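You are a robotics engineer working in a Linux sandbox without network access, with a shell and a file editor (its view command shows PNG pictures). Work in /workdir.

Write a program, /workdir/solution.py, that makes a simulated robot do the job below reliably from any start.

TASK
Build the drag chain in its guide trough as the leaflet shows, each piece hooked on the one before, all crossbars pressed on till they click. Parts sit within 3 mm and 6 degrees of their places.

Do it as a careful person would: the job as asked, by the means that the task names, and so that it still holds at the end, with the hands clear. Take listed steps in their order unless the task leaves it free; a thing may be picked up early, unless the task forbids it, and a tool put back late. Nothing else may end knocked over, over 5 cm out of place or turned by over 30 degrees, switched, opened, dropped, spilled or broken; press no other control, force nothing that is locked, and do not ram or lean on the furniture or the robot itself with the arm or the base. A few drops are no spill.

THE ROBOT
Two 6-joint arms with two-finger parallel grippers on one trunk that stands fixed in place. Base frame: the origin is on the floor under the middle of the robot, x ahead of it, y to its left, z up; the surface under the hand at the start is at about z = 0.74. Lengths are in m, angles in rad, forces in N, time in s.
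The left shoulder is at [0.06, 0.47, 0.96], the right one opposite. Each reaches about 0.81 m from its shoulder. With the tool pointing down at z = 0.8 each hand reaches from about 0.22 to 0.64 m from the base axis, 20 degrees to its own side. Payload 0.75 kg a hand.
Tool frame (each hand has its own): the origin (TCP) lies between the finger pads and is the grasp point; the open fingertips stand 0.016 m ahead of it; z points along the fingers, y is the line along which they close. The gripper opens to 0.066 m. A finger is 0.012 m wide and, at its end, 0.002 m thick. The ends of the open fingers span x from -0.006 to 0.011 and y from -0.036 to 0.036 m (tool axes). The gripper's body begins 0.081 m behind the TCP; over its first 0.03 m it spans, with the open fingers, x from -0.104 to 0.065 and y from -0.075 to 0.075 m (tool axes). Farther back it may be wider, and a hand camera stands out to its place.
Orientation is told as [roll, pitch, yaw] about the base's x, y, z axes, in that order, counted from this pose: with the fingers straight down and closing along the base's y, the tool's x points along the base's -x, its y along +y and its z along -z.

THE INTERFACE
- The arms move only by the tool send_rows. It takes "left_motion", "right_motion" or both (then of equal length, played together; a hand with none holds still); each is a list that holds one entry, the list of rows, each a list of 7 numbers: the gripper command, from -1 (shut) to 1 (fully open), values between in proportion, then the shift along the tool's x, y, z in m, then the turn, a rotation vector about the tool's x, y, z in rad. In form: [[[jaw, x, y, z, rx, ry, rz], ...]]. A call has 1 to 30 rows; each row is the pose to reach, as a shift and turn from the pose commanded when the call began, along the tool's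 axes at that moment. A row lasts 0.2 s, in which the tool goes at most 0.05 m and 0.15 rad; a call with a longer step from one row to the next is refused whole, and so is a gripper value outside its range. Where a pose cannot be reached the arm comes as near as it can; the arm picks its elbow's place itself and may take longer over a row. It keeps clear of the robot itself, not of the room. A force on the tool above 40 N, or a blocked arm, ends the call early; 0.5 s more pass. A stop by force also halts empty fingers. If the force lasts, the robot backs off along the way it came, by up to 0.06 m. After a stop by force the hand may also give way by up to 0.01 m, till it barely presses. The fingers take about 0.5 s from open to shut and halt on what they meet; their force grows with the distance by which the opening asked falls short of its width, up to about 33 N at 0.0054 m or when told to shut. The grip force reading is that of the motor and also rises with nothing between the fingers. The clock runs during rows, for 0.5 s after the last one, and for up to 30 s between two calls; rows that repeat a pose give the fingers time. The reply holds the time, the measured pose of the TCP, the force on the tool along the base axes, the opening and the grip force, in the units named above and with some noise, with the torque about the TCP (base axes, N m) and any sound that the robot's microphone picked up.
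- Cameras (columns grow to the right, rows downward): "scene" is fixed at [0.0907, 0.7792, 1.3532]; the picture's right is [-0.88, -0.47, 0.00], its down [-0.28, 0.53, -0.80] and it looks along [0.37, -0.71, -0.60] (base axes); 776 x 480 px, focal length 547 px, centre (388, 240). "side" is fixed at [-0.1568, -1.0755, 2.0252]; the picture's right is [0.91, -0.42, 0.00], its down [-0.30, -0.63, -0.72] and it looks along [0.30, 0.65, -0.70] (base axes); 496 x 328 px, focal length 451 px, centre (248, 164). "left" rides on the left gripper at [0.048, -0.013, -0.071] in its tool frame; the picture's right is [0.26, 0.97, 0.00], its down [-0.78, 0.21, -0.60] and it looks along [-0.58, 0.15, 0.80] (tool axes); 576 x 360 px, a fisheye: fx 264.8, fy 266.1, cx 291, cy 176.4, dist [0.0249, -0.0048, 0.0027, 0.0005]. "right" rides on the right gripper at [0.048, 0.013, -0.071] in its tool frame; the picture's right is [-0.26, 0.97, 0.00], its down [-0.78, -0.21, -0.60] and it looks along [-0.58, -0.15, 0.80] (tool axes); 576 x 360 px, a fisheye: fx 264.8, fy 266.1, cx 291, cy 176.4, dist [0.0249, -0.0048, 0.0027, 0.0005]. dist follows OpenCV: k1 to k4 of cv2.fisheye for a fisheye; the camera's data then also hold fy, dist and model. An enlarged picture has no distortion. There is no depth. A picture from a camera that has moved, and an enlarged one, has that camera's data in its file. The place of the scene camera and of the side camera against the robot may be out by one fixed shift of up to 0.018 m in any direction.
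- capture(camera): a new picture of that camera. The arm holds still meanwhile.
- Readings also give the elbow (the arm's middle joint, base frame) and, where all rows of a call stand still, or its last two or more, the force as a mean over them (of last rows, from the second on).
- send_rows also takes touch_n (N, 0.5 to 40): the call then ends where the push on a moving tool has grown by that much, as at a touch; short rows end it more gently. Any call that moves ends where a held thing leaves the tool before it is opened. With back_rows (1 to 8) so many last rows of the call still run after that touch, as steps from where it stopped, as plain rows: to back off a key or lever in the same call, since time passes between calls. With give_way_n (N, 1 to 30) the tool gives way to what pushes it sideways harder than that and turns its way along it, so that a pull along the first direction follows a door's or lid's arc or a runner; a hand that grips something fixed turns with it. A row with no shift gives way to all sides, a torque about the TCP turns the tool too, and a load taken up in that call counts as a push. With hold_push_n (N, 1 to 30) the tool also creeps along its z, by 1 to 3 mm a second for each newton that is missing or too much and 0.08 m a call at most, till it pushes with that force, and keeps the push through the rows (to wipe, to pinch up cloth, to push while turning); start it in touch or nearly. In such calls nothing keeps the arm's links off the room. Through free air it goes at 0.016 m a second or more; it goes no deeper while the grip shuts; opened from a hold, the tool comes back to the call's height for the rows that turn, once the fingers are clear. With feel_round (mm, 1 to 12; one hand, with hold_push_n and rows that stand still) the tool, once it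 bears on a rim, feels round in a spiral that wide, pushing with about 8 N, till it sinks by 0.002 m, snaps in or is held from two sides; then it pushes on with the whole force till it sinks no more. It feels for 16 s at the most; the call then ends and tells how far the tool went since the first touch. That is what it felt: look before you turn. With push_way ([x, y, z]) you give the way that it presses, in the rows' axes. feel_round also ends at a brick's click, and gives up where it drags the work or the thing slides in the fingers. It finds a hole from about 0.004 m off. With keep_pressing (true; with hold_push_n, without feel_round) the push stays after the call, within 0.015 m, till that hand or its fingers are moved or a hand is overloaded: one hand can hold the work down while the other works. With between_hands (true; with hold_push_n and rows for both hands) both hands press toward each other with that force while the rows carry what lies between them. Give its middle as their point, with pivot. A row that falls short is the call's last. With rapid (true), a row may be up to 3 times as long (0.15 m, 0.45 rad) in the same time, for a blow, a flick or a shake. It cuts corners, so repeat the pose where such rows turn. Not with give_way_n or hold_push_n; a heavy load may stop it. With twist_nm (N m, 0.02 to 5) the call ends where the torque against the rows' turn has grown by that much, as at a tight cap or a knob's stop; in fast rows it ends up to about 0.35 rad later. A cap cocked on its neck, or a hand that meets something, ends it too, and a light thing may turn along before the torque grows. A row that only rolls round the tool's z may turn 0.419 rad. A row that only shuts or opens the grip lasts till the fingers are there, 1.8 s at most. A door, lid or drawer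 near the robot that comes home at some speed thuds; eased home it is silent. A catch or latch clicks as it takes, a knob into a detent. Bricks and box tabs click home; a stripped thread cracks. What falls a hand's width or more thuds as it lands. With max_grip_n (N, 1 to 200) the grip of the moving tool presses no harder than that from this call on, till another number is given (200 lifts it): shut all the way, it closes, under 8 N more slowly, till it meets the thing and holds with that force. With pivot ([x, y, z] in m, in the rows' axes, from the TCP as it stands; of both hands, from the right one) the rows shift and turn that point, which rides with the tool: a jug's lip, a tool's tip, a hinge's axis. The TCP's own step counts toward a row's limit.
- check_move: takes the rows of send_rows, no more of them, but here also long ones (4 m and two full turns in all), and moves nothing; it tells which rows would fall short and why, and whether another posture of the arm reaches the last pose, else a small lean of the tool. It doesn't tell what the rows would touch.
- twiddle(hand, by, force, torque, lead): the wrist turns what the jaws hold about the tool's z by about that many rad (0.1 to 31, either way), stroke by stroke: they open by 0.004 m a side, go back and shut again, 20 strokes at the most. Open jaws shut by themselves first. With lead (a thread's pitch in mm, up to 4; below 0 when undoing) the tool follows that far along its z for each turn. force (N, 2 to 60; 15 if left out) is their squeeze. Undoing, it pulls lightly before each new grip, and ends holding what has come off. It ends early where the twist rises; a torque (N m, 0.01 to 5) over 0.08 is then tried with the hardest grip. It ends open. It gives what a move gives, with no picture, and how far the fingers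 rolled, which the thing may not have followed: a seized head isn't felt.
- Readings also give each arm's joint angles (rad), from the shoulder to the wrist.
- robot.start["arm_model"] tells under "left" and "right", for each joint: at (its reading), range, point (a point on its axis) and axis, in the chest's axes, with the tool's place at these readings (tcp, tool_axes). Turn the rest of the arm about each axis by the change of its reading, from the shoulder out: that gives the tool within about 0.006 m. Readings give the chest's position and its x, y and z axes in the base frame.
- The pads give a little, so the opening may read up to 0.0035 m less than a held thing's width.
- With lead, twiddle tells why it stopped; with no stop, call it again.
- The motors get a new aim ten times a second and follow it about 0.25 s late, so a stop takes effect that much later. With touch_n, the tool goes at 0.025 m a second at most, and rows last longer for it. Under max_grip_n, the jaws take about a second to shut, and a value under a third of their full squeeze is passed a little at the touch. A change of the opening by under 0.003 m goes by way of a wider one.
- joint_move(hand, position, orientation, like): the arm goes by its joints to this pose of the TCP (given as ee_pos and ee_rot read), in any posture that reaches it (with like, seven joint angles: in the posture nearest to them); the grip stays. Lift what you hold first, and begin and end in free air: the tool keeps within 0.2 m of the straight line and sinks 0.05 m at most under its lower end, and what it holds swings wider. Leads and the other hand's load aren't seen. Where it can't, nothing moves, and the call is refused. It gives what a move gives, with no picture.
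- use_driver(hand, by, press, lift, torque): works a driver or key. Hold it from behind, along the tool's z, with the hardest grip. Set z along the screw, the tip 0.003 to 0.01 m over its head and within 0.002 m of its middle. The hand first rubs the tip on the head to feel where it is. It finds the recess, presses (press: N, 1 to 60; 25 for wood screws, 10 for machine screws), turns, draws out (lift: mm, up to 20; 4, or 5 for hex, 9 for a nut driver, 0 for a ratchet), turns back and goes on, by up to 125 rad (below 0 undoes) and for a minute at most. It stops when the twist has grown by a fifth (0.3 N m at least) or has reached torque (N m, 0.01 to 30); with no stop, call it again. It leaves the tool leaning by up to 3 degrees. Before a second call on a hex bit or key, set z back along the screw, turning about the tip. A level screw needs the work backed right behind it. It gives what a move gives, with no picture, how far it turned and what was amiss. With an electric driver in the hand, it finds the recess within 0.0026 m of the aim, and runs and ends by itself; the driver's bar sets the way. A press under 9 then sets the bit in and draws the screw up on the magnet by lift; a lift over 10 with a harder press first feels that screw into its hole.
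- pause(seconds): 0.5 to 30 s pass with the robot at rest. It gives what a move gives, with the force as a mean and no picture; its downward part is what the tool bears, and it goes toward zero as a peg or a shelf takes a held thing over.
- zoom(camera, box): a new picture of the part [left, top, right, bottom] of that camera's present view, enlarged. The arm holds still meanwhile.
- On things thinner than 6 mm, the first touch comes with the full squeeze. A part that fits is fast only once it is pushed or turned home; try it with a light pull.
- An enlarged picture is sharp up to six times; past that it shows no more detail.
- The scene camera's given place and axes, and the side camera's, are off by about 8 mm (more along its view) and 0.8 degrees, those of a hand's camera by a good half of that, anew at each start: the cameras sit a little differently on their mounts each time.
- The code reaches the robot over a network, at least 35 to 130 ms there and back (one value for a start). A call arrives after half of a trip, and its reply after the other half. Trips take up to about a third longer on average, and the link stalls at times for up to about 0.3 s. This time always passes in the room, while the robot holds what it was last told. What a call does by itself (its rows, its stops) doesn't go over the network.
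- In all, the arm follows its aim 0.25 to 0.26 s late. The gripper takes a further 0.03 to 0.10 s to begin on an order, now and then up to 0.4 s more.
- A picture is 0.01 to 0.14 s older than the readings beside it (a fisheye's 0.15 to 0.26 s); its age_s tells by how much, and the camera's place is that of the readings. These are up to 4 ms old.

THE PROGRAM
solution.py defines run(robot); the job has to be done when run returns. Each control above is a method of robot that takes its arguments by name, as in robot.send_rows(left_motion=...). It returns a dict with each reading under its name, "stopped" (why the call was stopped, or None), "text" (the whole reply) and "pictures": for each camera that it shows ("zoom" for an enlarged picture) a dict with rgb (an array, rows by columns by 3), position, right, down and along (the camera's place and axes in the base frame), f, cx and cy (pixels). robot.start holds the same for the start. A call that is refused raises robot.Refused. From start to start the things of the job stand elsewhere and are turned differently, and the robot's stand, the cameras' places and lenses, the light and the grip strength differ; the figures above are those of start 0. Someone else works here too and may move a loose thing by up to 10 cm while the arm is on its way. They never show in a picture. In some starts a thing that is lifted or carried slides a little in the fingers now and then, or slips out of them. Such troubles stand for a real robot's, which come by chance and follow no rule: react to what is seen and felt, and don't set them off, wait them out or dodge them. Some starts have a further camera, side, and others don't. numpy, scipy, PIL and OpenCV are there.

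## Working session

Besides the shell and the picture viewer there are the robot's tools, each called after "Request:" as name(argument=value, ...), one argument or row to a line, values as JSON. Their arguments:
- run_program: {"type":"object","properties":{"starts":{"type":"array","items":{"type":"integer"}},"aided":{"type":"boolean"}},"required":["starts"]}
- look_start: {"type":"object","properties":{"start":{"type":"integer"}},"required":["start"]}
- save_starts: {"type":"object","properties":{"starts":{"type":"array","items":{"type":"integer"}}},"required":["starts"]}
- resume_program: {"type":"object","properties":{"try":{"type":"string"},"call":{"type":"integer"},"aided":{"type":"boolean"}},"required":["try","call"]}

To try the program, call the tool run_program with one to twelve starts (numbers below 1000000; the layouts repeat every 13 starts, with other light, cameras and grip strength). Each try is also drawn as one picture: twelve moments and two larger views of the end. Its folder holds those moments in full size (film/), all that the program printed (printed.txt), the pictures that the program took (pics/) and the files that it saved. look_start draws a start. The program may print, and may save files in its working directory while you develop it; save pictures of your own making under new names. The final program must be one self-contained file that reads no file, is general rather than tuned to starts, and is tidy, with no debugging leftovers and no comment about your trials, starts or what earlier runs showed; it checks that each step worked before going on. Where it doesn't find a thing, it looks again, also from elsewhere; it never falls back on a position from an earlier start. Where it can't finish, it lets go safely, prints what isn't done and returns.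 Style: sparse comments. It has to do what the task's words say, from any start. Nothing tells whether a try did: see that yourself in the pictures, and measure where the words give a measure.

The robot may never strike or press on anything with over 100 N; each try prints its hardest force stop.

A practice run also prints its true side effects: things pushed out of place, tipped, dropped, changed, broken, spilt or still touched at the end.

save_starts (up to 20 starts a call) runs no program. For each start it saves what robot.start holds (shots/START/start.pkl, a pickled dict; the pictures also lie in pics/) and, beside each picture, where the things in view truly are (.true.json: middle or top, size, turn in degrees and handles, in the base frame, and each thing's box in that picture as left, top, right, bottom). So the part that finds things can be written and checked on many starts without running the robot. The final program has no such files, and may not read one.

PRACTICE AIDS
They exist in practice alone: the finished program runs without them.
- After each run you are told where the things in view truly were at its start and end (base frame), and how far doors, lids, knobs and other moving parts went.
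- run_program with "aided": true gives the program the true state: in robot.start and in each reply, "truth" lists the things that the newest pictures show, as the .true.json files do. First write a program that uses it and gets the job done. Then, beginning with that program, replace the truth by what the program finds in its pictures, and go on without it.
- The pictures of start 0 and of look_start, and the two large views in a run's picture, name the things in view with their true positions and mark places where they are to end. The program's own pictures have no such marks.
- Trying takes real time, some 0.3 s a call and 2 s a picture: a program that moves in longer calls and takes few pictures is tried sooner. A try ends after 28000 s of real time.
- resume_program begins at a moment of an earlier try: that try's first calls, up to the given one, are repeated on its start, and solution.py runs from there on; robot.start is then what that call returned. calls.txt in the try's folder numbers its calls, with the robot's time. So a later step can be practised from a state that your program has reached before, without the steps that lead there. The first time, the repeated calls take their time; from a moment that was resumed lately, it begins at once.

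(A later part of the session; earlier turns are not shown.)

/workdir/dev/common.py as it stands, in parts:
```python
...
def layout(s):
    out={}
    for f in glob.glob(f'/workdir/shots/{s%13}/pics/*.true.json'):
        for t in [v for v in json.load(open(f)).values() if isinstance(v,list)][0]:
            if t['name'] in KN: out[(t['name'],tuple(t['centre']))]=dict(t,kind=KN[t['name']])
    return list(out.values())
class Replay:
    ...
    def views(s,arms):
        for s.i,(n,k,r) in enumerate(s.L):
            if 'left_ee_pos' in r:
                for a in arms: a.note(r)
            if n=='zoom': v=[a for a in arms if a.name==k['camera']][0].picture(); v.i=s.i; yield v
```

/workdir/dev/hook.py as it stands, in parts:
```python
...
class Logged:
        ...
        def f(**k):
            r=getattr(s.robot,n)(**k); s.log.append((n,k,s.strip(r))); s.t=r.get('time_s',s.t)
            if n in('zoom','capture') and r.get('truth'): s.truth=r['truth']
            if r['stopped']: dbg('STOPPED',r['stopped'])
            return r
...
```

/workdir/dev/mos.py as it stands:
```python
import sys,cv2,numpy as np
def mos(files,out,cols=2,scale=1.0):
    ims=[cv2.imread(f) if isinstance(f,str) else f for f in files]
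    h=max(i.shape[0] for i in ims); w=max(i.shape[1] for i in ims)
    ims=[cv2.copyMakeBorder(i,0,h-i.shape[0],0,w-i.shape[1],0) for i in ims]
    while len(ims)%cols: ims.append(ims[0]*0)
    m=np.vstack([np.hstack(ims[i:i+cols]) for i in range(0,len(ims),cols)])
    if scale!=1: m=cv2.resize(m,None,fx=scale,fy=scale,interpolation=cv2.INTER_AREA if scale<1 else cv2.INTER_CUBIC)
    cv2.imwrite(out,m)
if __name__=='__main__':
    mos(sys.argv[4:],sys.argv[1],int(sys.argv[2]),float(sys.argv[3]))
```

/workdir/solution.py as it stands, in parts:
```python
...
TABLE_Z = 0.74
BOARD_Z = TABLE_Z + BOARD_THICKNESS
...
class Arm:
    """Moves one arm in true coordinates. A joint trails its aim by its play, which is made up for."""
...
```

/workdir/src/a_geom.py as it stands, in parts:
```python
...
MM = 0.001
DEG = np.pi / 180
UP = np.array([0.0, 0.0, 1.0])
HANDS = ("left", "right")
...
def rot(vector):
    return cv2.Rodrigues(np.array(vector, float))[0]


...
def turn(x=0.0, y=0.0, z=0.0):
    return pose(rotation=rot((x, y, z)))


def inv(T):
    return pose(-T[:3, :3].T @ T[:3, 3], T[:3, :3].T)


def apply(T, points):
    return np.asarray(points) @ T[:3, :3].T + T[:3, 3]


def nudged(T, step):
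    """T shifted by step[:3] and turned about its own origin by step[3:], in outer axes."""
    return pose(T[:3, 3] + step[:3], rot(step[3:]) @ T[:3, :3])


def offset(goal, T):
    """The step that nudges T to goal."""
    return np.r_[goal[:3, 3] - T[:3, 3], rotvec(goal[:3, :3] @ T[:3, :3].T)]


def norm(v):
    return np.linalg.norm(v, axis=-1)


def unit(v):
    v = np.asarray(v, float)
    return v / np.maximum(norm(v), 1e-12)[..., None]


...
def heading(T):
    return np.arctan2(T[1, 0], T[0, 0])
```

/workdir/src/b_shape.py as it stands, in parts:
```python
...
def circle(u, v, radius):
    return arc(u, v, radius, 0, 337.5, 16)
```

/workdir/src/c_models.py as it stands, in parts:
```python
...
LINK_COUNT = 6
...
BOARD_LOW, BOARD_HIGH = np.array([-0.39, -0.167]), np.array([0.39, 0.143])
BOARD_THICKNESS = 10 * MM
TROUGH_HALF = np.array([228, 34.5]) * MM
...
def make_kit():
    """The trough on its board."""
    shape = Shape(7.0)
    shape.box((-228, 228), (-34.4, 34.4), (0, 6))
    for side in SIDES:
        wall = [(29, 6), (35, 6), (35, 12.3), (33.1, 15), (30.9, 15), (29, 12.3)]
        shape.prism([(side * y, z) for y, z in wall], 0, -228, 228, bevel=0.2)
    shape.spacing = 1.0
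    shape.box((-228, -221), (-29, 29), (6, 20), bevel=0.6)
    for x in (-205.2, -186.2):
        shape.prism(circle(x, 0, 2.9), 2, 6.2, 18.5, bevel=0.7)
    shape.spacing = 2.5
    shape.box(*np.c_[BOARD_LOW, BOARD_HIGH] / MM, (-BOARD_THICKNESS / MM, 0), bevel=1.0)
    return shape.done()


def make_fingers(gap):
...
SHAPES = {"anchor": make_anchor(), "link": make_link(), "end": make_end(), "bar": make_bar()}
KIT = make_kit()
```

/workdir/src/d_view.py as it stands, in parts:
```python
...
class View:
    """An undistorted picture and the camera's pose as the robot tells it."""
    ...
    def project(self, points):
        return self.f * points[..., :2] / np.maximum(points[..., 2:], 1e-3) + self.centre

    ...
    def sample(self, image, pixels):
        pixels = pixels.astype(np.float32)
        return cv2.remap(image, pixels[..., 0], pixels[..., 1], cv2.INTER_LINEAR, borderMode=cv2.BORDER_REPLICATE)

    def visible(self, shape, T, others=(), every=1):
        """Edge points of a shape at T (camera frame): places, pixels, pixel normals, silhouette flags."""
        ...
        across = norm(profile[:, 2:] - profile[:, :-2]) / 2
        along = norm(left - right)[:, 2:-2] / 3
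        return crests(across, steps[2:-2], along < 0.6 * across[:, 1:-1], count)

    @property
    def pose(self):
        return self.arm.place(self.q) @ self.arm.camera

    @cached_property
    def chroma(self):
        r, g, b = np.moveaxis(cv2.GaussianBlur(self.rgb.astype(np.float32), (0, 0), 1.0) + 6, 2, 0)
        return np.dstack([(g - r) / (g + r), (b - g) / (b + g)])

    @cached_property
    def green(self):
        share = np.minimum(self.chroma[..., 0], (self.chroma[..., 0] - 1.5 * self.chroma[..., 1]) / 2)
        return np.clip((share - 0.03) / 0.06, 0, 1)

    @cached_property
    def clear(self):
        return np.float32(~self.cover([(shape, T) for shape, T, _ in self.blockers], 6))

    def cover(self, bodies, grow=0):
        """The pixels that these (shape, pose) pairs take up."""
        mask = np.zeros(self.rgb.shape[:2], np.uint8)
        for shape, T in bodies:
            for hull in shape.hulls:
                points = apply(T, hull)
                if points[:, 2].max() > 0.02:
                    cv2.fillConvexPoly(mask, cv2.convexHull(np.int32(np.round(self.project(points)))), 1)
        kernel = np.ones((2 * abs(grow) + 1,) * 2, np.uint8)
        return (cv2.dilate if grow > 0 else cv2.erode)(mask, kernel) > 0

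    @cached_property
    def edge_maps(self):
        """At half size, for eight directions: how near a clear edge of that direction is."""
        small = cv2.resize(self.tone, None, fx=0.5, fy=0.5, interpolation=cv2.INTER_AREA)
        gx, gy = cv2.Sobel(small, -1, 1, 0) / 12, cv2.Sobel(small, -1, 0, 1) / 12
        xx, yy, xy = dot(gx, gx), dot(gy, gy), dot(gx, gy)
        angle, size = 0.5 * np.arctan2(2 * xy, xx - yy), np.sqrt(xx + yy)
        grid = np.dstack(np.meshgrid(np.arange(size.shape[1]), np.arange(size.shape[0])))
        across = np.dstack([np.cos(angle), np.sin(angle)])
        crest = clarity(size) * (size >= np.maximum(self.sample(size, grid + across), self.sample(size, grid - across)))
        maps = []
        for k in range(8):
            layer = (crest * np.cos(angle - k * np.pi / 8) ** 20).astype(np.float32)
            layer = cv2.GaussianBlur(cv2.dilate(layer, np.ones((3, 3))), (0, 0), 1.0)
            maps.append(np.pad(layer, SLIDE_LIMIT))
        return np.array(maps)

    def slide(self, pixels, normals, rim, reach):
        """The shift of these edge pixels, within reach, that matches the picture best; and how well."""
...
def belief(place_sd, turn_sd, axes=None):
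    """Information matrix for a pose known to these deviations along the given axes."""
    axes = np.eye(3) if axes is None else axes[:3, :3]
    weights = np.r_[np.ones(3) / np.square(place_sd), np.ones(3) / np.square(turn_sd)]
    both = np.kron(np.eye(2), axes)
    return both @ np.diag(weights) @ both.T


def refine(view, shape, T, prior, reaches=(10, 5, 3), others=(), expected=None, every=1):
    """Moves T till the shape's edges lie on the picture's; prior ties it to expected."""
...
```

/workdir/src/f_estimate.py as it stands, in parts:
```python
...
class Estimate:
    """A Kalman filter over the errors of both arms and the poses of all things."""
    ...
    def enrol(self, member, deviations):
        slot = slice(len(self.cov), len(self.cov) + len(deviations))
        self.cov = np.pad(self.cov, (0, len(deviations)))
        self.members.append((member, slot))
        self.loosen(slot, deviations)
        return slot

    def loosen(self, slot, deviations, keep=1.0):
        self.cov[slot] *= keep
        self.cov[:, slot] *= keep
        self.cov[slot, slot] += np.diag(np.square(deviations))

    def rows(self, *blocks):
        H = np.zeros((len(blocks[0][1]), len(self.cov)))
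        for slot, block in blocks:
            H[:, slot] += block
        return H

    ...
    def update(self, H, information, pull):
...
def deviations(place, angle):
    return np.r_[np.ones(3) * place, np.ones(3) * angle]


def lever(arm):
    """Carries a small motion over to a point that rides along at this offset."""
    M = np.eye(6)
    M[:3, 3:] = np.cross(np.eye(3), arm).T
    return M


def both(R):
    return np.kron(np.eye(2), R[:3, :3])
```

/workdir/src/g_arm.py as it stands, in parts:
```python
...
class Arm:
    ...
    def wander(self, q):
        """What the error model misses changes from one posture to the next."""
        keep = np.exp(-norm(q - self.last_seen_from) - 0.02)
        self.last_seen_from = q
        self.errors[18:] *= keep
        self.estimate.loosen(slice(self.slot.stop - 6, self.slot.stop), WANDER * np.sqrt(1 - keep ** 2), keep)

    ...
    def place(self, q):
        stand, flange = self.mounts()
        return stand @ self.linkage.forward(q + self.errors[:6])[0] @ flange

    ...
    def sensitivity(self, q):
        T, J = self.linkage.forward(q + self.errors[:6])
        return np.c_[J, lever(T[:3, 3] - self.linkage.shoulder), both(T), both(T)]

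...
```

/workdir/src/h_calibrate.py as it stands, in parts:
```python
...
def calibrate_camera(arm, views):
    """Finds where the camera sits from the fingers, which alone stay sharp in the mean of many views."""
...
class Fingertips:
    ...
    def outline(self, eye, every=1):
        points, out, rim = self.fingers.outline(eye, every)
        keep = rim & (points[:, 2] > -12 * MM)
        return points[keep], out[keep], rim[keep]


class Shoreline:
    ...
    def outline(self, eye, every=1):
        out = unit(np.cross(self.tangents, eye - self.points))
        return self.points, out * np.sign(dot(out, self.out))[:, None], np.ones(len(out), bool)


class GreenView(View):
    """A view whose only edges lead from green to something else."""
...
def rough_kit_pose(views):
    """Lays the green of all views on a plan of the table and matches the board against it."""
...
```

View /workdir/pics/m0.png

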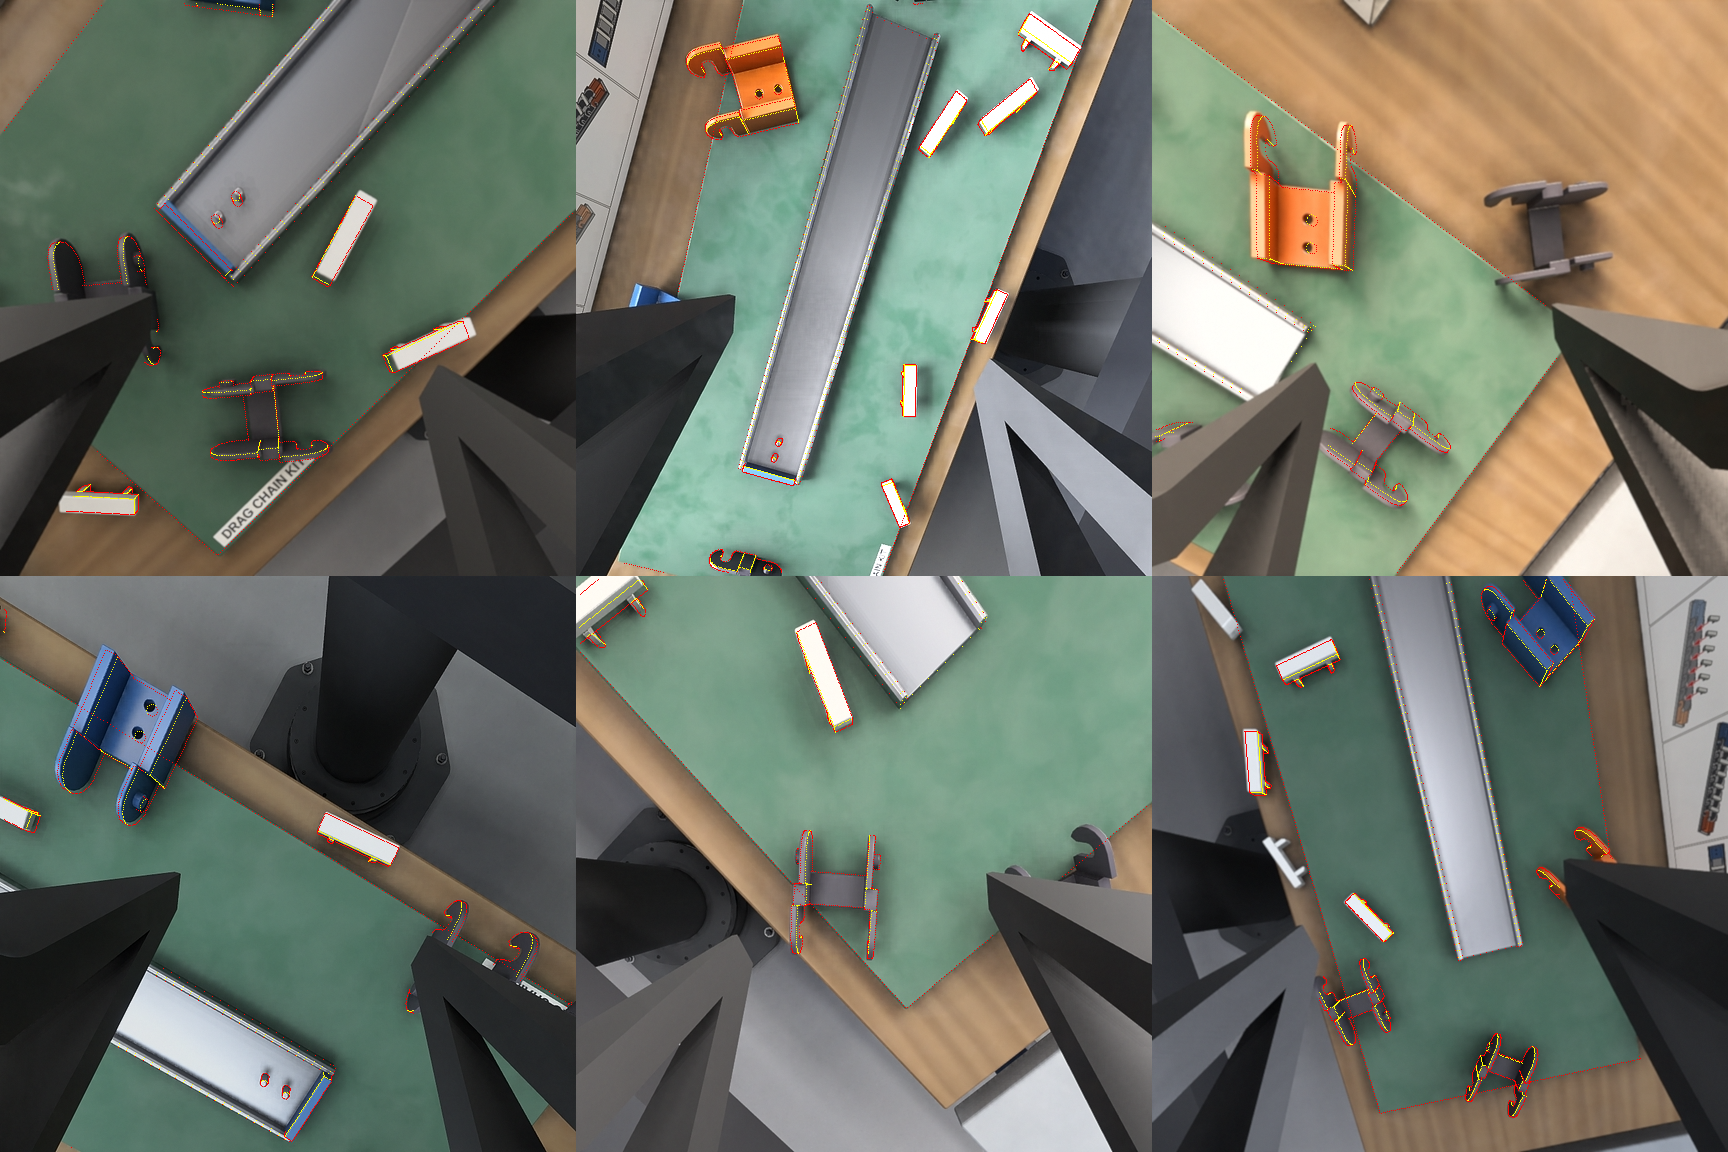

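```bash
cd /workdir; cat > src/i_bench.py <<'E'
# ---------------------------------------------------------------- what stands where

COUNTS = {"anchor": 1, "link": LINK_COUNT, "end": 1, "bar": LINK_COUNT}
UPRIGHT = np.eye(4)
STANCES = {kind: [UPRIGHT, turn(x=np.pi / 2), turn(x=-np.pi / 2), turn(x=np.pi)] for kind in COUNTS}
STANCES["bar"] = [UPRIGHT, turn(y=np.pi / 2), turn(y=np.pi)]
FLAT = deviations((8 * MM, 8 * MM, 0.3 * MM), (0.3 * DEG, 0.3 * DEG, 10 * DEG))
ASKEW = deviations((8 * MM, 8 * MM, 2 * MM), 10 * DEG)
GOOD_FIT = 0.42


class Thing:
    def __init__(self, kind, shape, estimate):
        self.kind, self.shape, self.estimate = kind, shape, estimate
        self.T = np.eye(4)
        self.state = "lost"
        self.slot = estimate.enrol(self, ASKEW)

    def absorb(self, step):
        self.T = nudged(self.T, step)

    def put(self, T, spread, state="loose"):
        self.T, self.state = T, state
        self.estimate.loosen(self.slot, spread, keep=0.0)

    @property
    def middle(self):
        return apply(self.T, self.shape.middle)


class Bench:
    """Keeps track of the kit and the parts. A part is lost, loose, held or fitted."""

    def __init__(self, estimate, kit_pose):
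        self.estimate = estimate
        self.kit = Thing("kit", KIT, estimate)
        self.kit.put(kit_pose, deviations((0.02, 0.02, 1e-4), (1e-4, 1e-4, 3 * DEG)))
        self.parts = [Thing(kind, SHAPES[kind], estimate) for kind, count in COUNTS.items() for _ in range(count)]

    def those(self, *states, kind=None):
        return [part for part in self.parts if part.state in states and kind in (None, part.kind)]

    def beyond_board(self, points):
        local = apply(inv(self.kit.T), points)[..., :2]
        return np.maximum(BOARD_LOW - local, local - BOARD_HIGH).max(-1)

    def expect(self, view, thing):
        """A thing's pose in the camera frame, how that depends on the estimate, and its covariance."""
        arm, back = view.arm, inv(view.pose)
        carried = lever(thing.T[:3, 3] - arm.place(view.q)[:3, 3]) @ arm.sensitivity(view.q)
        H = both(back) @ self.estimate.rows((thing.slot, np.eye(6)), (arm.slot, -carried))
        return back @ thing.T, H, self.estimate.spread(H)

    def learn(self, H, expected, prior, fit, noise):
        pull = (fit.information + prior) @ offset(fit.T, expected)
        blur = np.linalg.inv(np.eye(6) + fit.information * np.square(noise))
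        self.estimate.update(H, blur @ fit.information, blur @ pull)

    def bodies(self, view, but=None):
        back = inv(view.pose)
        return [(thing.shape, back @ thing.T, 0.0) for thing in [self.kit, *self.those("loose", "fitted")]
                if thing is not but]

    def align(self, view, reaches, noise):
        """Matches the green of the board, which works from far off."""
        expected, H, spread = self.expect(view, self.kit)
        prior = np.linalg.inv(spread + np.diag(noise ** 2))
        fit = refine(GreenView(view), SHORELINE, expected, prior, reaches)
        if fit.count > 30:
            self.learn(H, expected, prior, fit, noise)
        return fit.score

    def track(self, view, thing):
        """Refits a thing near its known pose: True if it is there, False if not, None if out of sight."""
        expected, H, spread = self.expect(view, thing)
        others = self.bodies(view, thing)
        if thing is not self.kit and view.share(thing.shape, expected, others) < 0.15:
            return None
        noise = deviations((0.15 * MM, 0.15 * MM, 0.3 * MM), 0.15 * DEG) * max(1, norm(expected[:3, 3]) / 0.15)
        prior = np.linalg.inv(spread + np.diag(noise ** 2))
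        doubt = 2.5 * view.f * np.sqrt(np.trace(spread[:2, :2])) / norm(expected[:3, 3])
        fit = refine(view, thing.shape, expected, prior, (int(np.clip(doubt, 4, 25)), 4, 3), others)
        if fit.count < 30:
            return None
        if view.merit(thing.kind, fit, others) < GOOD_FIT:
            return None if view.share(thing.shape, expected, others) < 0.6 else False
        self.learn(H, expected, prior, fit, noise)
        return True

    def observe(self, view):
        """Brings everything up to date from one picture and returns the parts it showed."""
        view.arm.wander(view.q)
        self.track(view, self.kit)
        seen = []
        for part in sorted(self.those("loose", "fitted"), key=lambda part: norm(part.middle - view.pose[:3, 3])):
            there = self.track(view, part)
            if there:
                seen.append(part)
            elif there is not None and part.state == "loose":
                part.state = "lost"
        return seen + self.discover(view)

    def discover(self, view):
        found = []
        for kind in COUNTS:
            for spot in self.spots(view, kind) if self.those("lost", kind=kind) else ():
                for part in self.those("lost", kind=kind)[:1]:
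                    if self.locate(view, part, spot):
                        found.append(part)
        return found

    def spots(self, view, kind):
        """Places where the picture has this kind's colour and no known thing accounts for it."""
        eye, height = view.pose, BOARD_Z + SHAPES[kind].middle[2]
        known = [body[:2] for body in self.bodies(view, None if kind in ("bar", "link") else self.kit)]
        mask = view.colours[kind] * view.clear * ~view.cover(known, 3)
        scale = view.f / max(eye[2, 3] - height, 0.1)
        size = (8 if kind == "bar" else 20) * MM * scale / 4
        mask = cv2.resize(mask, None, fx=0.25, fy=0.25, interpolation=cv2.INTER_AREA)
        heat = cv2.GaussianBlur(mask, (0, 0), size) - cv2.GaussianBlur(mask, (0, 0), 2.5 * size)
        for _ in range(8):
            _, top, _, pixel = cv2.minMaxLoc(heat)
            if top < 0.08:
                return
            cv2.circle(heat, pixel, int((25 if kind == "bar" else 40) * MM * scale / 4), 0, -1)
            spot = view.ground(4 * np.array(pixel) + 1.5, height)
            if self.beyond_board(spot) < 0.15 and spot[0] > self.kit.T[0, 3] - 0.21:
                yield spot

    def locate(self, view, part, spot):
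        """Searches all headings and stances of a part round a spot."""
        shape, back, others = part.shape, inv(view.pose), self.bodies(view, part)
        reach = 25 * MM * view.f / norm(apply(back, spot))
        best = (GOOD_FIT + 0.05, None, None)
        for stance in STANCES[part.kind]:
            rough = []
            for yaw in np.arange(0, 360, 12) * DEG:
                T = pose(spot) @ turn(z=yaw) @ stance @ pose(-shape.middle)
                _, pixels, normals, rim = view.visible(shape, back @ T, every=3)
                if len(pixels) > 25:
                    slip, score = view.slide(pixels, normals, rim, reach)
                    moved = view.ground(view.project(apply(back, spot)) + slip, spot[2])
                    rough.append((score, pose(moved - spot) @ T))
            for _, T in sorted(rough, key=first)[-4:]:
                for start, spread in self.restings(view, shape, T):
                    prior = belief(spread[:3], spread[3:], back)
                    wide = int(np.clip(reach / 4, 6, 20))
                    fit = refine(view, shape, back @ start, prior, (wide, wide // 2, 3), others, every=2)
                    merit = view.merit(part.kind, fit, others) - 0.02 * (spread is ASKEW) - 0.02 * (stance is not UPRIGHT)
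                    if merit > best[0] and view.share(shape, fit.T, others) > 0.6 and self.vacant(part, view.pose @ fit.T):
                        best = merit, view.pose @ fit.T, start
            if best[0] > 0.6 and part.kind != "bar":
                break
        part.merit = best[0]
        if best[1] is not None:
            edge = np.abs(self.beyond_board(apply(best[1], shape.middle))) < shape.radius
            part.put(best[1], ASKEW if edge else FLAT)
            self.track(view, part)
        return best[1] is not None

    def vacant(self, part, T):
        middle = apply(T, part.shape.middle)
        return all(norm(middle - other.middle) > (12 if part.kind == "bar" else 35) * MM
                   for other in self.those("loose", "fitted", kind=part.kind) if other is not part)

    def restings(self, view, shape, T):
        """Ways to rest that look like T: on the board, on the table, or tipped over the board's edge."""
        middle, R = apply(T, shape.middle), T[:3, :3]
        pixel = view.project(apply(inv(view.pose), middle))
        beyond = self.beyond_board(middle)

        def on(level, rotation):
            height = level - ((shape.corners - shape.middle) @ rotation.T)[:, 2].min()
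            return pose(view.ground(pixel, height), rotation) @ pose(-shape.middle)

        if beyond < 15 * MM:
            yield on(BOARD_Z, R), FLAT
        if beyond > 0:
            yield on(TABLE_Z, R), FLAT
        if -25 * MM < beyond < shape.radius:
            outward = unit([self.beyond_board(middle + MM * axis) - beyond for axis in np.eye(3)])
            sideways = R[:, 1] * np.sign(R[:, 1] @ outward)
            for way, angle in ((outward, 14), (sideways, 18), (outward, 30)):
                yield on(TABLE_Z, rot(np.cross(UP, way) * angle * DEG) @ R), ASKEW


E
python3 - <<'E'
p='/workdir/src/d_view.py'; s=open(p).read()
s=s.replace('''    @cached_property
    def clear(self):''','''    @cached_property
    def colours(self):
        """For each kind of part, the pixels that have its colour."""
        cyan, blue = np.moveaxis(self.chroma, 2, 0)
        light = cv2.GaussianBlur(self.rgb.mean(2), (0, 0), 1.0)
        board = np.median(light[self.green > 0.9]) if self.green.mean() > 0.03 else np.median(light)
        grey = (np.abs(cyan) < 0.07) & (np.abs(blue - 0.02) < 0.07)
        return {"anchor": (cyan > 0.03) & (blue > 0.05) & (cyan + blue > 0.15), "end": cyan + blue < -0.36,
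                "link": grey & (light < 1.25 * board), "bar": grey & (light > min(1.2 * board, 215))}

    def merit(self, kind, fit, others=()):
        """A fit's score, lessened where the picture lacks the part's colour."""
        if kind not in self.colours or not fit.score:
            return fit.score
        nearer = [(shape, T) for shape, T, _ in others if shape is not KIT and norm(T[:3, 3] - fit.T[:3, 3]) < 0.03]
        inside = self.cover([(SHAPES[kind], fit.T)], -1) & (self.clear > 0)
        if kind != "bar":
            inside &= ~self.cover(nearer)
        return fit.score * min(1, self.colours[kind][inside].sum() / (0.5 * inside.sum() + 1))

    def share(self, shape, T, others=()):
        """How much of a shape's outline is in plain sight."""
        if not self.inside(self.project(apply(T, shape.corners))).any():
            return 0.0
        return len(self.visible(shape, T, others, 4)[0]) / max(len(shape.outline(inv(T)[:3, 3], 4)[0]), 1)

    def ground(self, pixel, height):
        """The point at this height that a pixel shows."""
        eye = self.pose
        ray = eye[:3, :3] @ self.ray(pixel)
        return eye[:3, 3] + ray * (height - eye[2, 3]) / min(ray[2], -0.02)

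    @cached_property
    def clear(self):''')
open(p,'w').write(s)
E
cat > dev/t_det.py <<'E'
exec(open('/workdir/dev/common.py').read())
ims=[]
for run in sorted(glob.glob('runs/012_*')):
    s=int(run.split('start')[1])
    if len(sys.argv)>1 and str(s) not in sys.argv: continue
    R=Replay(run); E=Estimate(); arms=[Arm(R,h,E) for h in HANDS]; V=list(R.views(arms))
    V=V[1:8]+V[9:]
    for a in arms:
        vs=[v for v in V if v.arm is a]; calibrate_camera(a,vs)
        for v in vs: v.blockers=[(make_fingers(v.gap),inv(a.camera),MM)]
    sc,T=rough_kit_pose(V); B=Bench(E,T); t0=time.time()
    for reaches,noise in (((70,50,30,16,8),deviations(4*MM,1*DEG)),((16,8,4),deviations(1.5*MM,.4*DEG))):
        for v in V: v.arm.wander(v.q); B.align(v,reaches,noise)
    for v in V: v.arm.wander(v.q); B.track(v,B.kit)
    for v in V[1:7]+V[8:]: B.observe(v)
    L=layout(s); tr=[t for t in L if t['kind']=='trough'][0]['centre']; K=pose([tr[0],tr[1],.75])@turn(z=-np.pi/2); W=K@inv(B.kit.T)
    print(s,'time',round(time.time()-t0,1),'merits',[round(float(p.merit),2) for p in B.those('loose')])
    for p in B.parts:
        if p.state=='lost': print('   lost',p.kind); continue
        m=apply(W,p.middle); t=min([t for t in L if t['kind']==p.kind],key=lambda t:norm(m-t['centre'])); T=W@p.T
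        per=180 if p.kind=='bar' else 360; dy=(heading(T)/DEG-t['yaw']+per/2)%per-per/2; tilt=np.arccos(T[2,2].clip(-1,1))/DEG
        if norm(m-t['centre'])>.0025 or (abs(dy)>3 and t['tilt']<80) or abs(tilt-t['tilt'])>4: print('   ',p.kind,t['centre'],(m-t['centre'])/MM,round(dy),round(tilt),t['tilt'],round(p.merit,2))
E
python3 dev/t_det.py
```

```text
26 time 29.2 merits [0.58, 0.67, 0.73, 0.67, 0.71, 0.6, 0.49]
   lost link
   lost link
   lost link
   lost link
   lost link
   lost link
    bar [0.361, 0.451, 0.75] [-0.66  0.6   2.61] 1 2 0 0.67
    bar [0.607, -0.255, 0.747] [-226.38 -220.17    3.51] -89 0 90 0.49
   lost bar
28 time 29.4 merits [0.77, 0.71, 0.6, 0.65, 0.65, 0.56, 0.79, 0.7]
   lost link
    bar [0.307, 0.073, 0.75] [-0.29 -0.3   5.72] 1 4 0 0.7
   lost bar
   lost bar
   lost bar
   lost bar
   lost bar
30 time 22.2 merits [0.71, 0.59, 0.66, 0.61, 0.55, 0.67, 0.69, 0.71, 0.48]
   lost link
   lost link
    bar [0.318, 0.026, 0.755] [-0.98 -0.19  3.68] 0 19 18 0.69
    bar [0.299, 0.136, 0.75] [-0.45  0.25  3.5 ] 0 1 0 0.71
    bar [0.578, -0.006, 0.76] [ 214.68 -132.15   -9.58] 38 180 0 0.48
   lost bar
   lost bar
   lost bar
31 time 27.2 merits [0.77, 0.53, 0.58, 0.74, 0.7, 0.5, 0.62, 0.77]
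    link [0.55, -0.477, 0.762] [-0.5  -1.53  2.59] 0 10 11 0.58
   lost link
   lost link
   lost link
   lost link
    bar [0.296, 0.089, 0.75] [-0.73  0.4   2.74] 0 3 0 0.7
    bar [0.516, 0.244, 0.76] [ 238.4  -172.01   -9.53] 71 0 0 0.5
    bar [0.447, -0.472, 0.747] [ 0.23 -1.54  3.64] 10 86 90 0.62
   lost bar
   lost bar
33 time 27.3 merits [0.77, 0.58, 0.55, 0.5, 0.57, 0.71, 0.67, 0.56, 0.75, 0.51]
    link [0.377, 0.431, 0.766] [-0.82  1.25  2.05] 0 15 16 0.58
    link [0.451, -0.363, 0.765] [-0.61 -0.55  2.56] 0 17 17 0.5
   lost link
   lost link
    bar [0.32, 0.103, 0.755] [-0.83 -0.17  3.42] 0 18 18 0.67
    bar [0.367, 0.233, 0.76] [325.69  18.01  -9.52] -70 1 0 0.56
    bar [0.599, -0.161, 0.76] [121.01 113.74  -9.49] 55 1 0 0.51
   lost bar
   lost bar
35 time 27.6 merits [0.71, 0.54, 0.55, 0.64, 0.74, 0.86, 0.64, 0.88, 0.54]
    link [0.376, 0.451, 0.763] [-0.64  1.03  2.46] 0 11 10 0.54
   lost link
   lost link
   lost link
   lost link
    bar [0.296, 0.044, 0.75] [-0.15  0.32  5.61] -1 2 0 0.74
    bar [0.305, 0.172, 0.755] [0.81 0.02 5.08] 0 18 18 0.86
    bar [0.298, -0.051, 0.747] [-0.72  0.58  3.34] -12 87 90 0.64
    bar [0.304, 0.289, 0.75] [0.42 1.1  7.59] -1 9 0 0.88
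    bar [0.368, -0.128, 0.76] [ 348.56 -109.14   -9.52] 60 1 0 0.54
   lost bar
36 time 19.1 merits [0.66, 0.61, 0.52, 0.72, 0.69, 0.81, 0.71, 0.59, 0.68]
    link [0.543, 0.436, 0.765] [-0.8   1.25  3.34] 0 14 14 0.61
   lost link
   lost link
   lost link
   lost link
    bar [0.627, 0.136, 0.755] [0.32 0.51 2.7 ] 0 18 18 0.69
    bar [0.315, -0.231, 0.757] [0.86 0.97 3.89] 4 23 31 0.71
    bar [0.396, -0.091, 0.76] [ 352.88 -136.64   -9.5 ] -34 0 0 0.59
    bar [0.315, -0.374, 0.747] [-1.99 -2.89  3.99] 0 57 90 0.68
   lost bar
37 time 24.5 merits [0.62, 0.54, 0.62, 0.75, 0.65, 0.67, 0.53, 0.84, 0.8]
   lost link
   lost link
   lost link
   lost link
    bar [0.308, 0.054, 0.755] [-0.45  0.77  3.7 ] 0 18 18 0.65
    bar [0.327, -0.032, 0.76] [-0.46  0.49  2.69] 0 2 0 0.67
    bar [0.636, -0.318, 0.755] [ 73.61 370.7   -4.5 ] 60 1 18 0.53
    bar [0.636, -0.318, 0.755] [0.24 0.02 2.59] 0 19 18 0.84
    bar [0.327, -0.285, 0.76] [-0.08 -0.04  3.25] -1 0 0 0.8
   lost bar
```

```bash
cd /workdir; cat > dev/t_dbg.py <<'E'
src=open('/workdir/dev/t_det.py').read().split('\n',1); exec(src[0])
_t=Bench.track; _l=Bench.locate; _m=View.merit
def merit(s,k,f,o=()): s.lastm=(round(f.score,2),round(_m(s,k,f,o),2)); return _m(s,k,f,o)
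def track(s,v,t):
    r=_t(s,v,t)
    if t.kind!='kit' and r is not None: print(v.i,'  track',t.kind,t.middle,r,*v.lastm)
    return r
def locate(s,v,p,spot):
    r=_l(s,v,p,spot); print(v.i,'locate',p.kind,spot,r,round(p.merit,2)); return r
Bench.track=track; Bench.locate=locate; View.merit=merit
exec(src[1])
mos([np.where(v.colours['link'][...,None],(0,0,255),np.where(v.colours['bar'][...,None],(255,0,255),v.rgb[...,::-1])).astype(np.uint8) for v in V[1:7]],'pics/m0.png',3,.6)
E
python3 dev/t_dbg.py 26 | head -50
```

```text
6 locate anchor [0.56 0.09 0.77] False 0.47
6 locate anchor [0.54 0.13 0.77] False 0.47
6 locate anchor [0.52 0.1  0.77] False 0.47
6 locate anchor [0.5  0.12 0.77] False 0.47
6 locate anchor [0.42 0.26 0.77] False 0.47
6 locate link [ 0.23 -0.06  0.77] False 0.47
6 locate link [ 0.23 -0.01  0.77] False 0.47
6 locate link [0.23 0.02 0.77] False 0.47
6 locate end [ 0.54 -0.03  0.77] False 0.47
6 locate end [ 0.59 -0.    0.77] False 0.47
6 locate end [ 0.56 -0.01  0.77] False 0.47
6 locate end [ 0.52 -0.01  0.77] False 0.47
6   track bar [0.28 0.2  0.76] True 0.72 0.72
6 locate bar [0.26 0.19 0.76] True 0.73
8   track anchor [0.55 0.11 0.77] True 0.61 0.61
8 locate anchor [0.54 0.12 0.77] True 0.58
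8 locate link [ 0.67 -0.06  0.77] False 0.47
8 locate link [0.67 0.04 0.77] False 0.47
8   track end [ 0.55 -0.02  0.77] True 0.69 0.69
8 locate end [ 0.55 -0.04  0.77] True 0.67
8 locate bar [ 0.65 -0.09  0.76] False 0.47
8 locate bar [0.65 0.02 0.76] False 0.47
8 locate bar [0.64 0.12 0.76] False 0.47
8 locate bar [ 0.65 -0.06  0.76] False 0.47
8 locate bar [0.65 0.04 0.76] False 0.47
8 locate bar [ 0.65 -0.03  0.76] False 0.47
10   track anchor [0.55 0.11 0.77] True 0.64 0.64
10 locate link [0.65 0.27 0.77] False 0.47
10 locate link [0.66 0.15 0.77] False 0.47
10 locate bar [0.64 0.29 0.76] False 0.47
10 locate bar [0.64 0.14 0.76] False 0.47
10 locate bar [0.63 0.27 0.76] False 0.47
10 locate bar [0.64 0.16 0.76] False 0.47
10 locate bar [0.68 0.3  0.76] False 0.47
10 locate bar [0.64 0.23 0.76] False 0.47
12   track bar [0.28 0.2  0.76] True 0.67 0.67
12 locate link [0.23 0.12 0.77] False 0.47
12   track bar [0.36 0.45 0.75] True 0.67 0.67
12 locate bar [0.37 0.45 0.76] True 0.67
12 locate bar [0.35 0.44 0.76] False 0.47
12 locate bar [0.38 0.47 0.76] False 0.47
14   track bar [0.36 0.45 0.75] True 0.86 0.86
14 locate link [0.23 0.38 0.77] False 0.47
16   track bar [0.36 0.45 0.75] True 0.65 0.65
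16 locate link [0.65 0.25 0.77] False 0.47
16 locate link [0.65 0.28 0.77] False 0.47
16 locate link [0.59 0.39 0.77] False 0.47
16 locate bar [0.64 0.28 0.76] False 0.47
16 locate bar [0.63 0.26 0.76] False 0.47
16 locate bar [0.66 0.3  0.76] False 0.47
```

```bash
cd /workdir; python3 dev/t_dbg.py 26 >/dev/null
```

```text
(no output)
```

View /workdir/pics/m0.png

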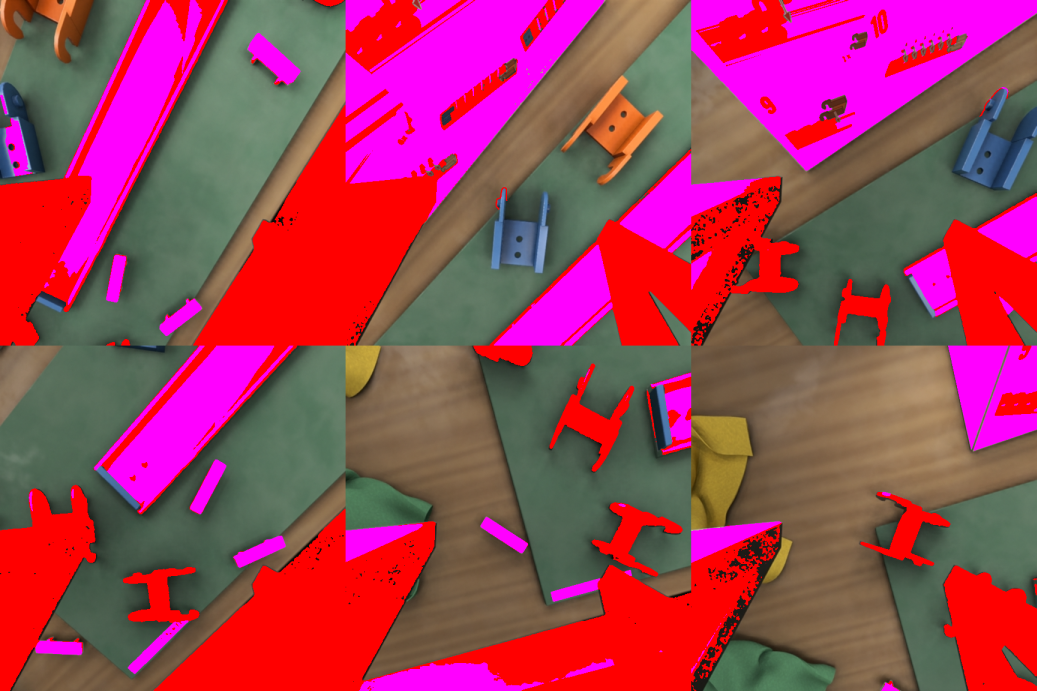

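```bash
cd /workdir; python3 - <<'E'
p='/workdir/src/c_models.py'; s=open(p).read()
s=s.replace("(-BOARD_THICKNESS / MM, 0), bevel=1.0)","(-BOARD_THICKNESS / MM, 0), bevel=1.0)\n    shape.hulls.pop()")
s=s.replace('"""The trough on its board."""','"""The trough on its board. Only the trough counts as taking up room."""')
open(p,'w').write(s)
p='/workdir/src/i_bench.py'; s=open(p).read()
a=s.index("    def spots("); b=s.index("    def locate(")
s=s[:a]+'''    def spots(self, view, kind):
        """Places where a patch of this kind's colour and size belongs to no known thing."""
        height = BOARD_Z + SHAPES[kind].middle[2]
        per_mm = MM * view.f / max(view.pose[2, 3] - height, 0.1) / 4
        open_ground = view.clear * ~view.cover([body[:2] for body in self.bodies(view)], 3)

        def small(mask):
            return cv2.resize(mask * open_ground, None, fx=0.25, fy=0.25, interpolation=cv2.INTER_AREA)

        grey = cv2.GaussianBlur(small(view.colours["link"] | view.colours["bar"]), (0, 0), 4 * per_mm) > 0.5
        core = cv2.distanceTransform(np.uint8(grey), cv2.DIST_L2, 3) > 36 * per_mm
        backdrop = cv2.distanceTransform(np.uint8(~core), cv2.DIST_L2, 3) < 40 * per_mm
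        size = (8 if kind == "bar" else 20) * per_mm
        mask = small(view.colours[kind]) * ~backdrop
        heat = cv2.GaussianBlur(mask, (0, 0), size, borderType=cv2.BORDER_CONSTANT)
        for _ in range(10):
            _, top, _, pixel = cv2.minMaxLoc(heat)
            if top < 0.25:
                return
            cv2.circle(heat, pixel, int(20 * per_mm + size), 0, -1)
            spot = view.ground(4 * np.array(pixel) + 1.5, height)
            if self.on_table(spot):
                yield spot

    def on_table(self, points):
        return (self.beyond_board(points) < 0.16) & (apply(inv(self.kit.T), points)[..., 1] > TABLE_FRONT - 0.015)

'''+s[b:]
s=s.replace("        for stance in STANCES[part.kind]:","        for stance in STANCES[part.kind] if self.tumbled else STANCES[part.kind][:1 + (part.kind == \"bar\")]:")
s=s.replace("            for _, T in sorted(rough, key=first)[-4:]:\n                for start, spread in self.restings(view, shape, T):",
"            for score, T in sorted(rough, key=first)[-4:]:\n                for start, spread in self.restings(view, shape, T) if score > 0.2 else ():")
s=s.replace("best = merit, view.pose @ fit.T, start","best = merit, view.pose @ fit.T, score")
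s=s.replace("part.merit = best[0]","part.merit = best[0]; part.rough = best[2]")
s=s.replace("        self.parts = [Thing","        self.tumbled = False\n        self.parts = [Thing")
open(p,'w').write(s)
E
sed -i 's/^BOARD_THICKNESS = 10 \* MM/BOARD_THICKNESS = 10 * MM\nTABLE_FRONT = -0.192/' src/c_models.py
sed -i "s/for p in B.those('loose')\])/for p in B.those('loose')],min(p.rough for p in B.those('loose')))/; s/>.0025 or/>.004 or/" dev/t_det.py; python3 dev/t_det.py
```

```text
26 time 7.8 merits [0.58, 0.47, 0.5, 0.52, 0.64, 0.58, 0.56, 0.67, 0.71, 0.73, 0.69, 0.67, 0.78, 0.71] 0.24184538
    bar [0.361, 0.451, 0.75] [-89.22 -63.6   -6.39] 49 14 0 0.78
28 time 7.2 merits [0.77, 0.71, 0.6, 0.65, 0.68, 0.65, 0.56, 0.79, 0.7, 0.69, 0.7, 0.69, 0.86, 0.73] 0.3518785
    bar [0.307, 0.073, 0.75] [-0.52  0.12  4.29] 0 3 0 0.7
    bar [0.336, 0.302, 0.76] [-12.34  92.1    2.15] -40 14 0 0.73
30 time 5.8 merits [0.71, 0.58, 0.67, 0.61, 0.52, 0.49, 0.55, 0.68, 0.7, 0.69, 0.69, 0.71, 0.69, 0.68] 0.26509568
31 time 8.1 merits [0.77, 0.53, 0.54, 0.6, 0.62, 0.6, 0.57, 0.74, 0.68, 0.86, 0.51, 0.83, 0.63, 0.81] 0.26646665
    bar [0.516, 0.244, 0.76] [ 238.4  -172.24   -9.49] 71 0 0 0.51
    bar [0.296, 0.089, 0.75] [ 28.1  169.49   6.38] -6 5 0 0.83
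    bar [0.302, -0.216, 0.75] [-0.34 -0.86  4.36] 0 3 0 0.81
33 time 8.1 merits [0.78, 0.57, 0.58, 0.55, 0.61, 0.5, 0.57, 0.71, 0.73, 0.68, 0.75, 0.8, 0.56, 0.75] 0.23329727
    bar [0.367, 0.233, 0.76] [325.99  17.89  -9.49] -70 1 0 0.56
    bar [0.367, 0.233, 0.76] [-43.41 111.65 -13.62] 15 12 0 0.75
35 time 10.2 merits [0.71, 0.47, 0.54, 0.59, 0.51, 0.55, 0.6, 0.64, 0.76, 0.75, 0.86, 0.64, 0.88, 0.81] 0.24714544
    bar [0.296, 0.044, 0.75] [-0.3  -0.07  4.58] 0 2 0 0.75
    bar [0.304, 0.289, 0.75] [19.98 55.86 -2.97] -11 11 0 0.81
36 time 7.6 merits [0.66, 0.59, 0.54, 0.61, 0.54, 0.49, 0.52, 0.72, 0.74, 0.71, 0.68, 0.8, 0.77, 0.78] 0.25471866
    bar [0.318, 0.341, 0.76] [ 6.26 -1.89 -8.9 ] -17 7 0 0.77
    bar [0.318, 0.341, 0.76] [  5.74  45.84 -11.74] -18 14 0 0.78
37 time 7.5 merits [0.62, 0.62, 0.54, 0.48, 0.66, 0.65, 0.62, 0.75, 0.67, 0.65, 0.6, 0.53, 0.55, 0.65] 0.34210008
    bar [0.308, 0.054, 0.755] [ 16.37 135.73   6.9 ] -56 2 18 0.6
    bar [0.636, -0.318, 0.755] [ 73.63 370.87  -4.48] 60 1 18 0.53
    bar [0.636, -0.318, 0.755] [ 97.68 369.5   -4.55] 50 0 18 0.55
```

```bash
cd /workdir; cat > dev/t_ortho.py <<'E'
src=open('/workdir/dev/t_det.py').read().split("    for v in V[1:7]")[0]
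exec(src+'''
    G=np.dstack([*np.meshgrid(np.arange(-.65,.65,.0015),np.arange(.45,-.25,-.0015))]); G=np.dstack([G,G[...,0]*0-.01]); G=apply(B.kit.T,G); G[...,2]+=.01*(B.beyond_board(G)<0)
    im=np.zeros(G.shape,np.uint8); best=np.full(G.shape[:2],9.)
    for v in V:
        P=apply(inv(v.pose),G); px=v.project(P); d=norm((G-v.pose[:3,3])[...,:2]); m=v.inside(px)&(v.sample(v.clear,px)>.5)&(d<best); im[m]=v.sample(v.rgb,px)[m][:,::-1]; best[m]=d[m]
    for x in np.arange(-.6,.61,.1):
        for y in np.arange(-.2,.41,.1): cv2.circle(im,(int((x+.65)/.0015),int((.45-y)/.0015)),2,(0,0,255),-1)
    ims.append(im)
mos(ims,'pics/m0.png',2)
''')
E
rm pics/m0.png; python3 dev/t_ortho.py 26 28 31 37
```

```text
(no output)
```

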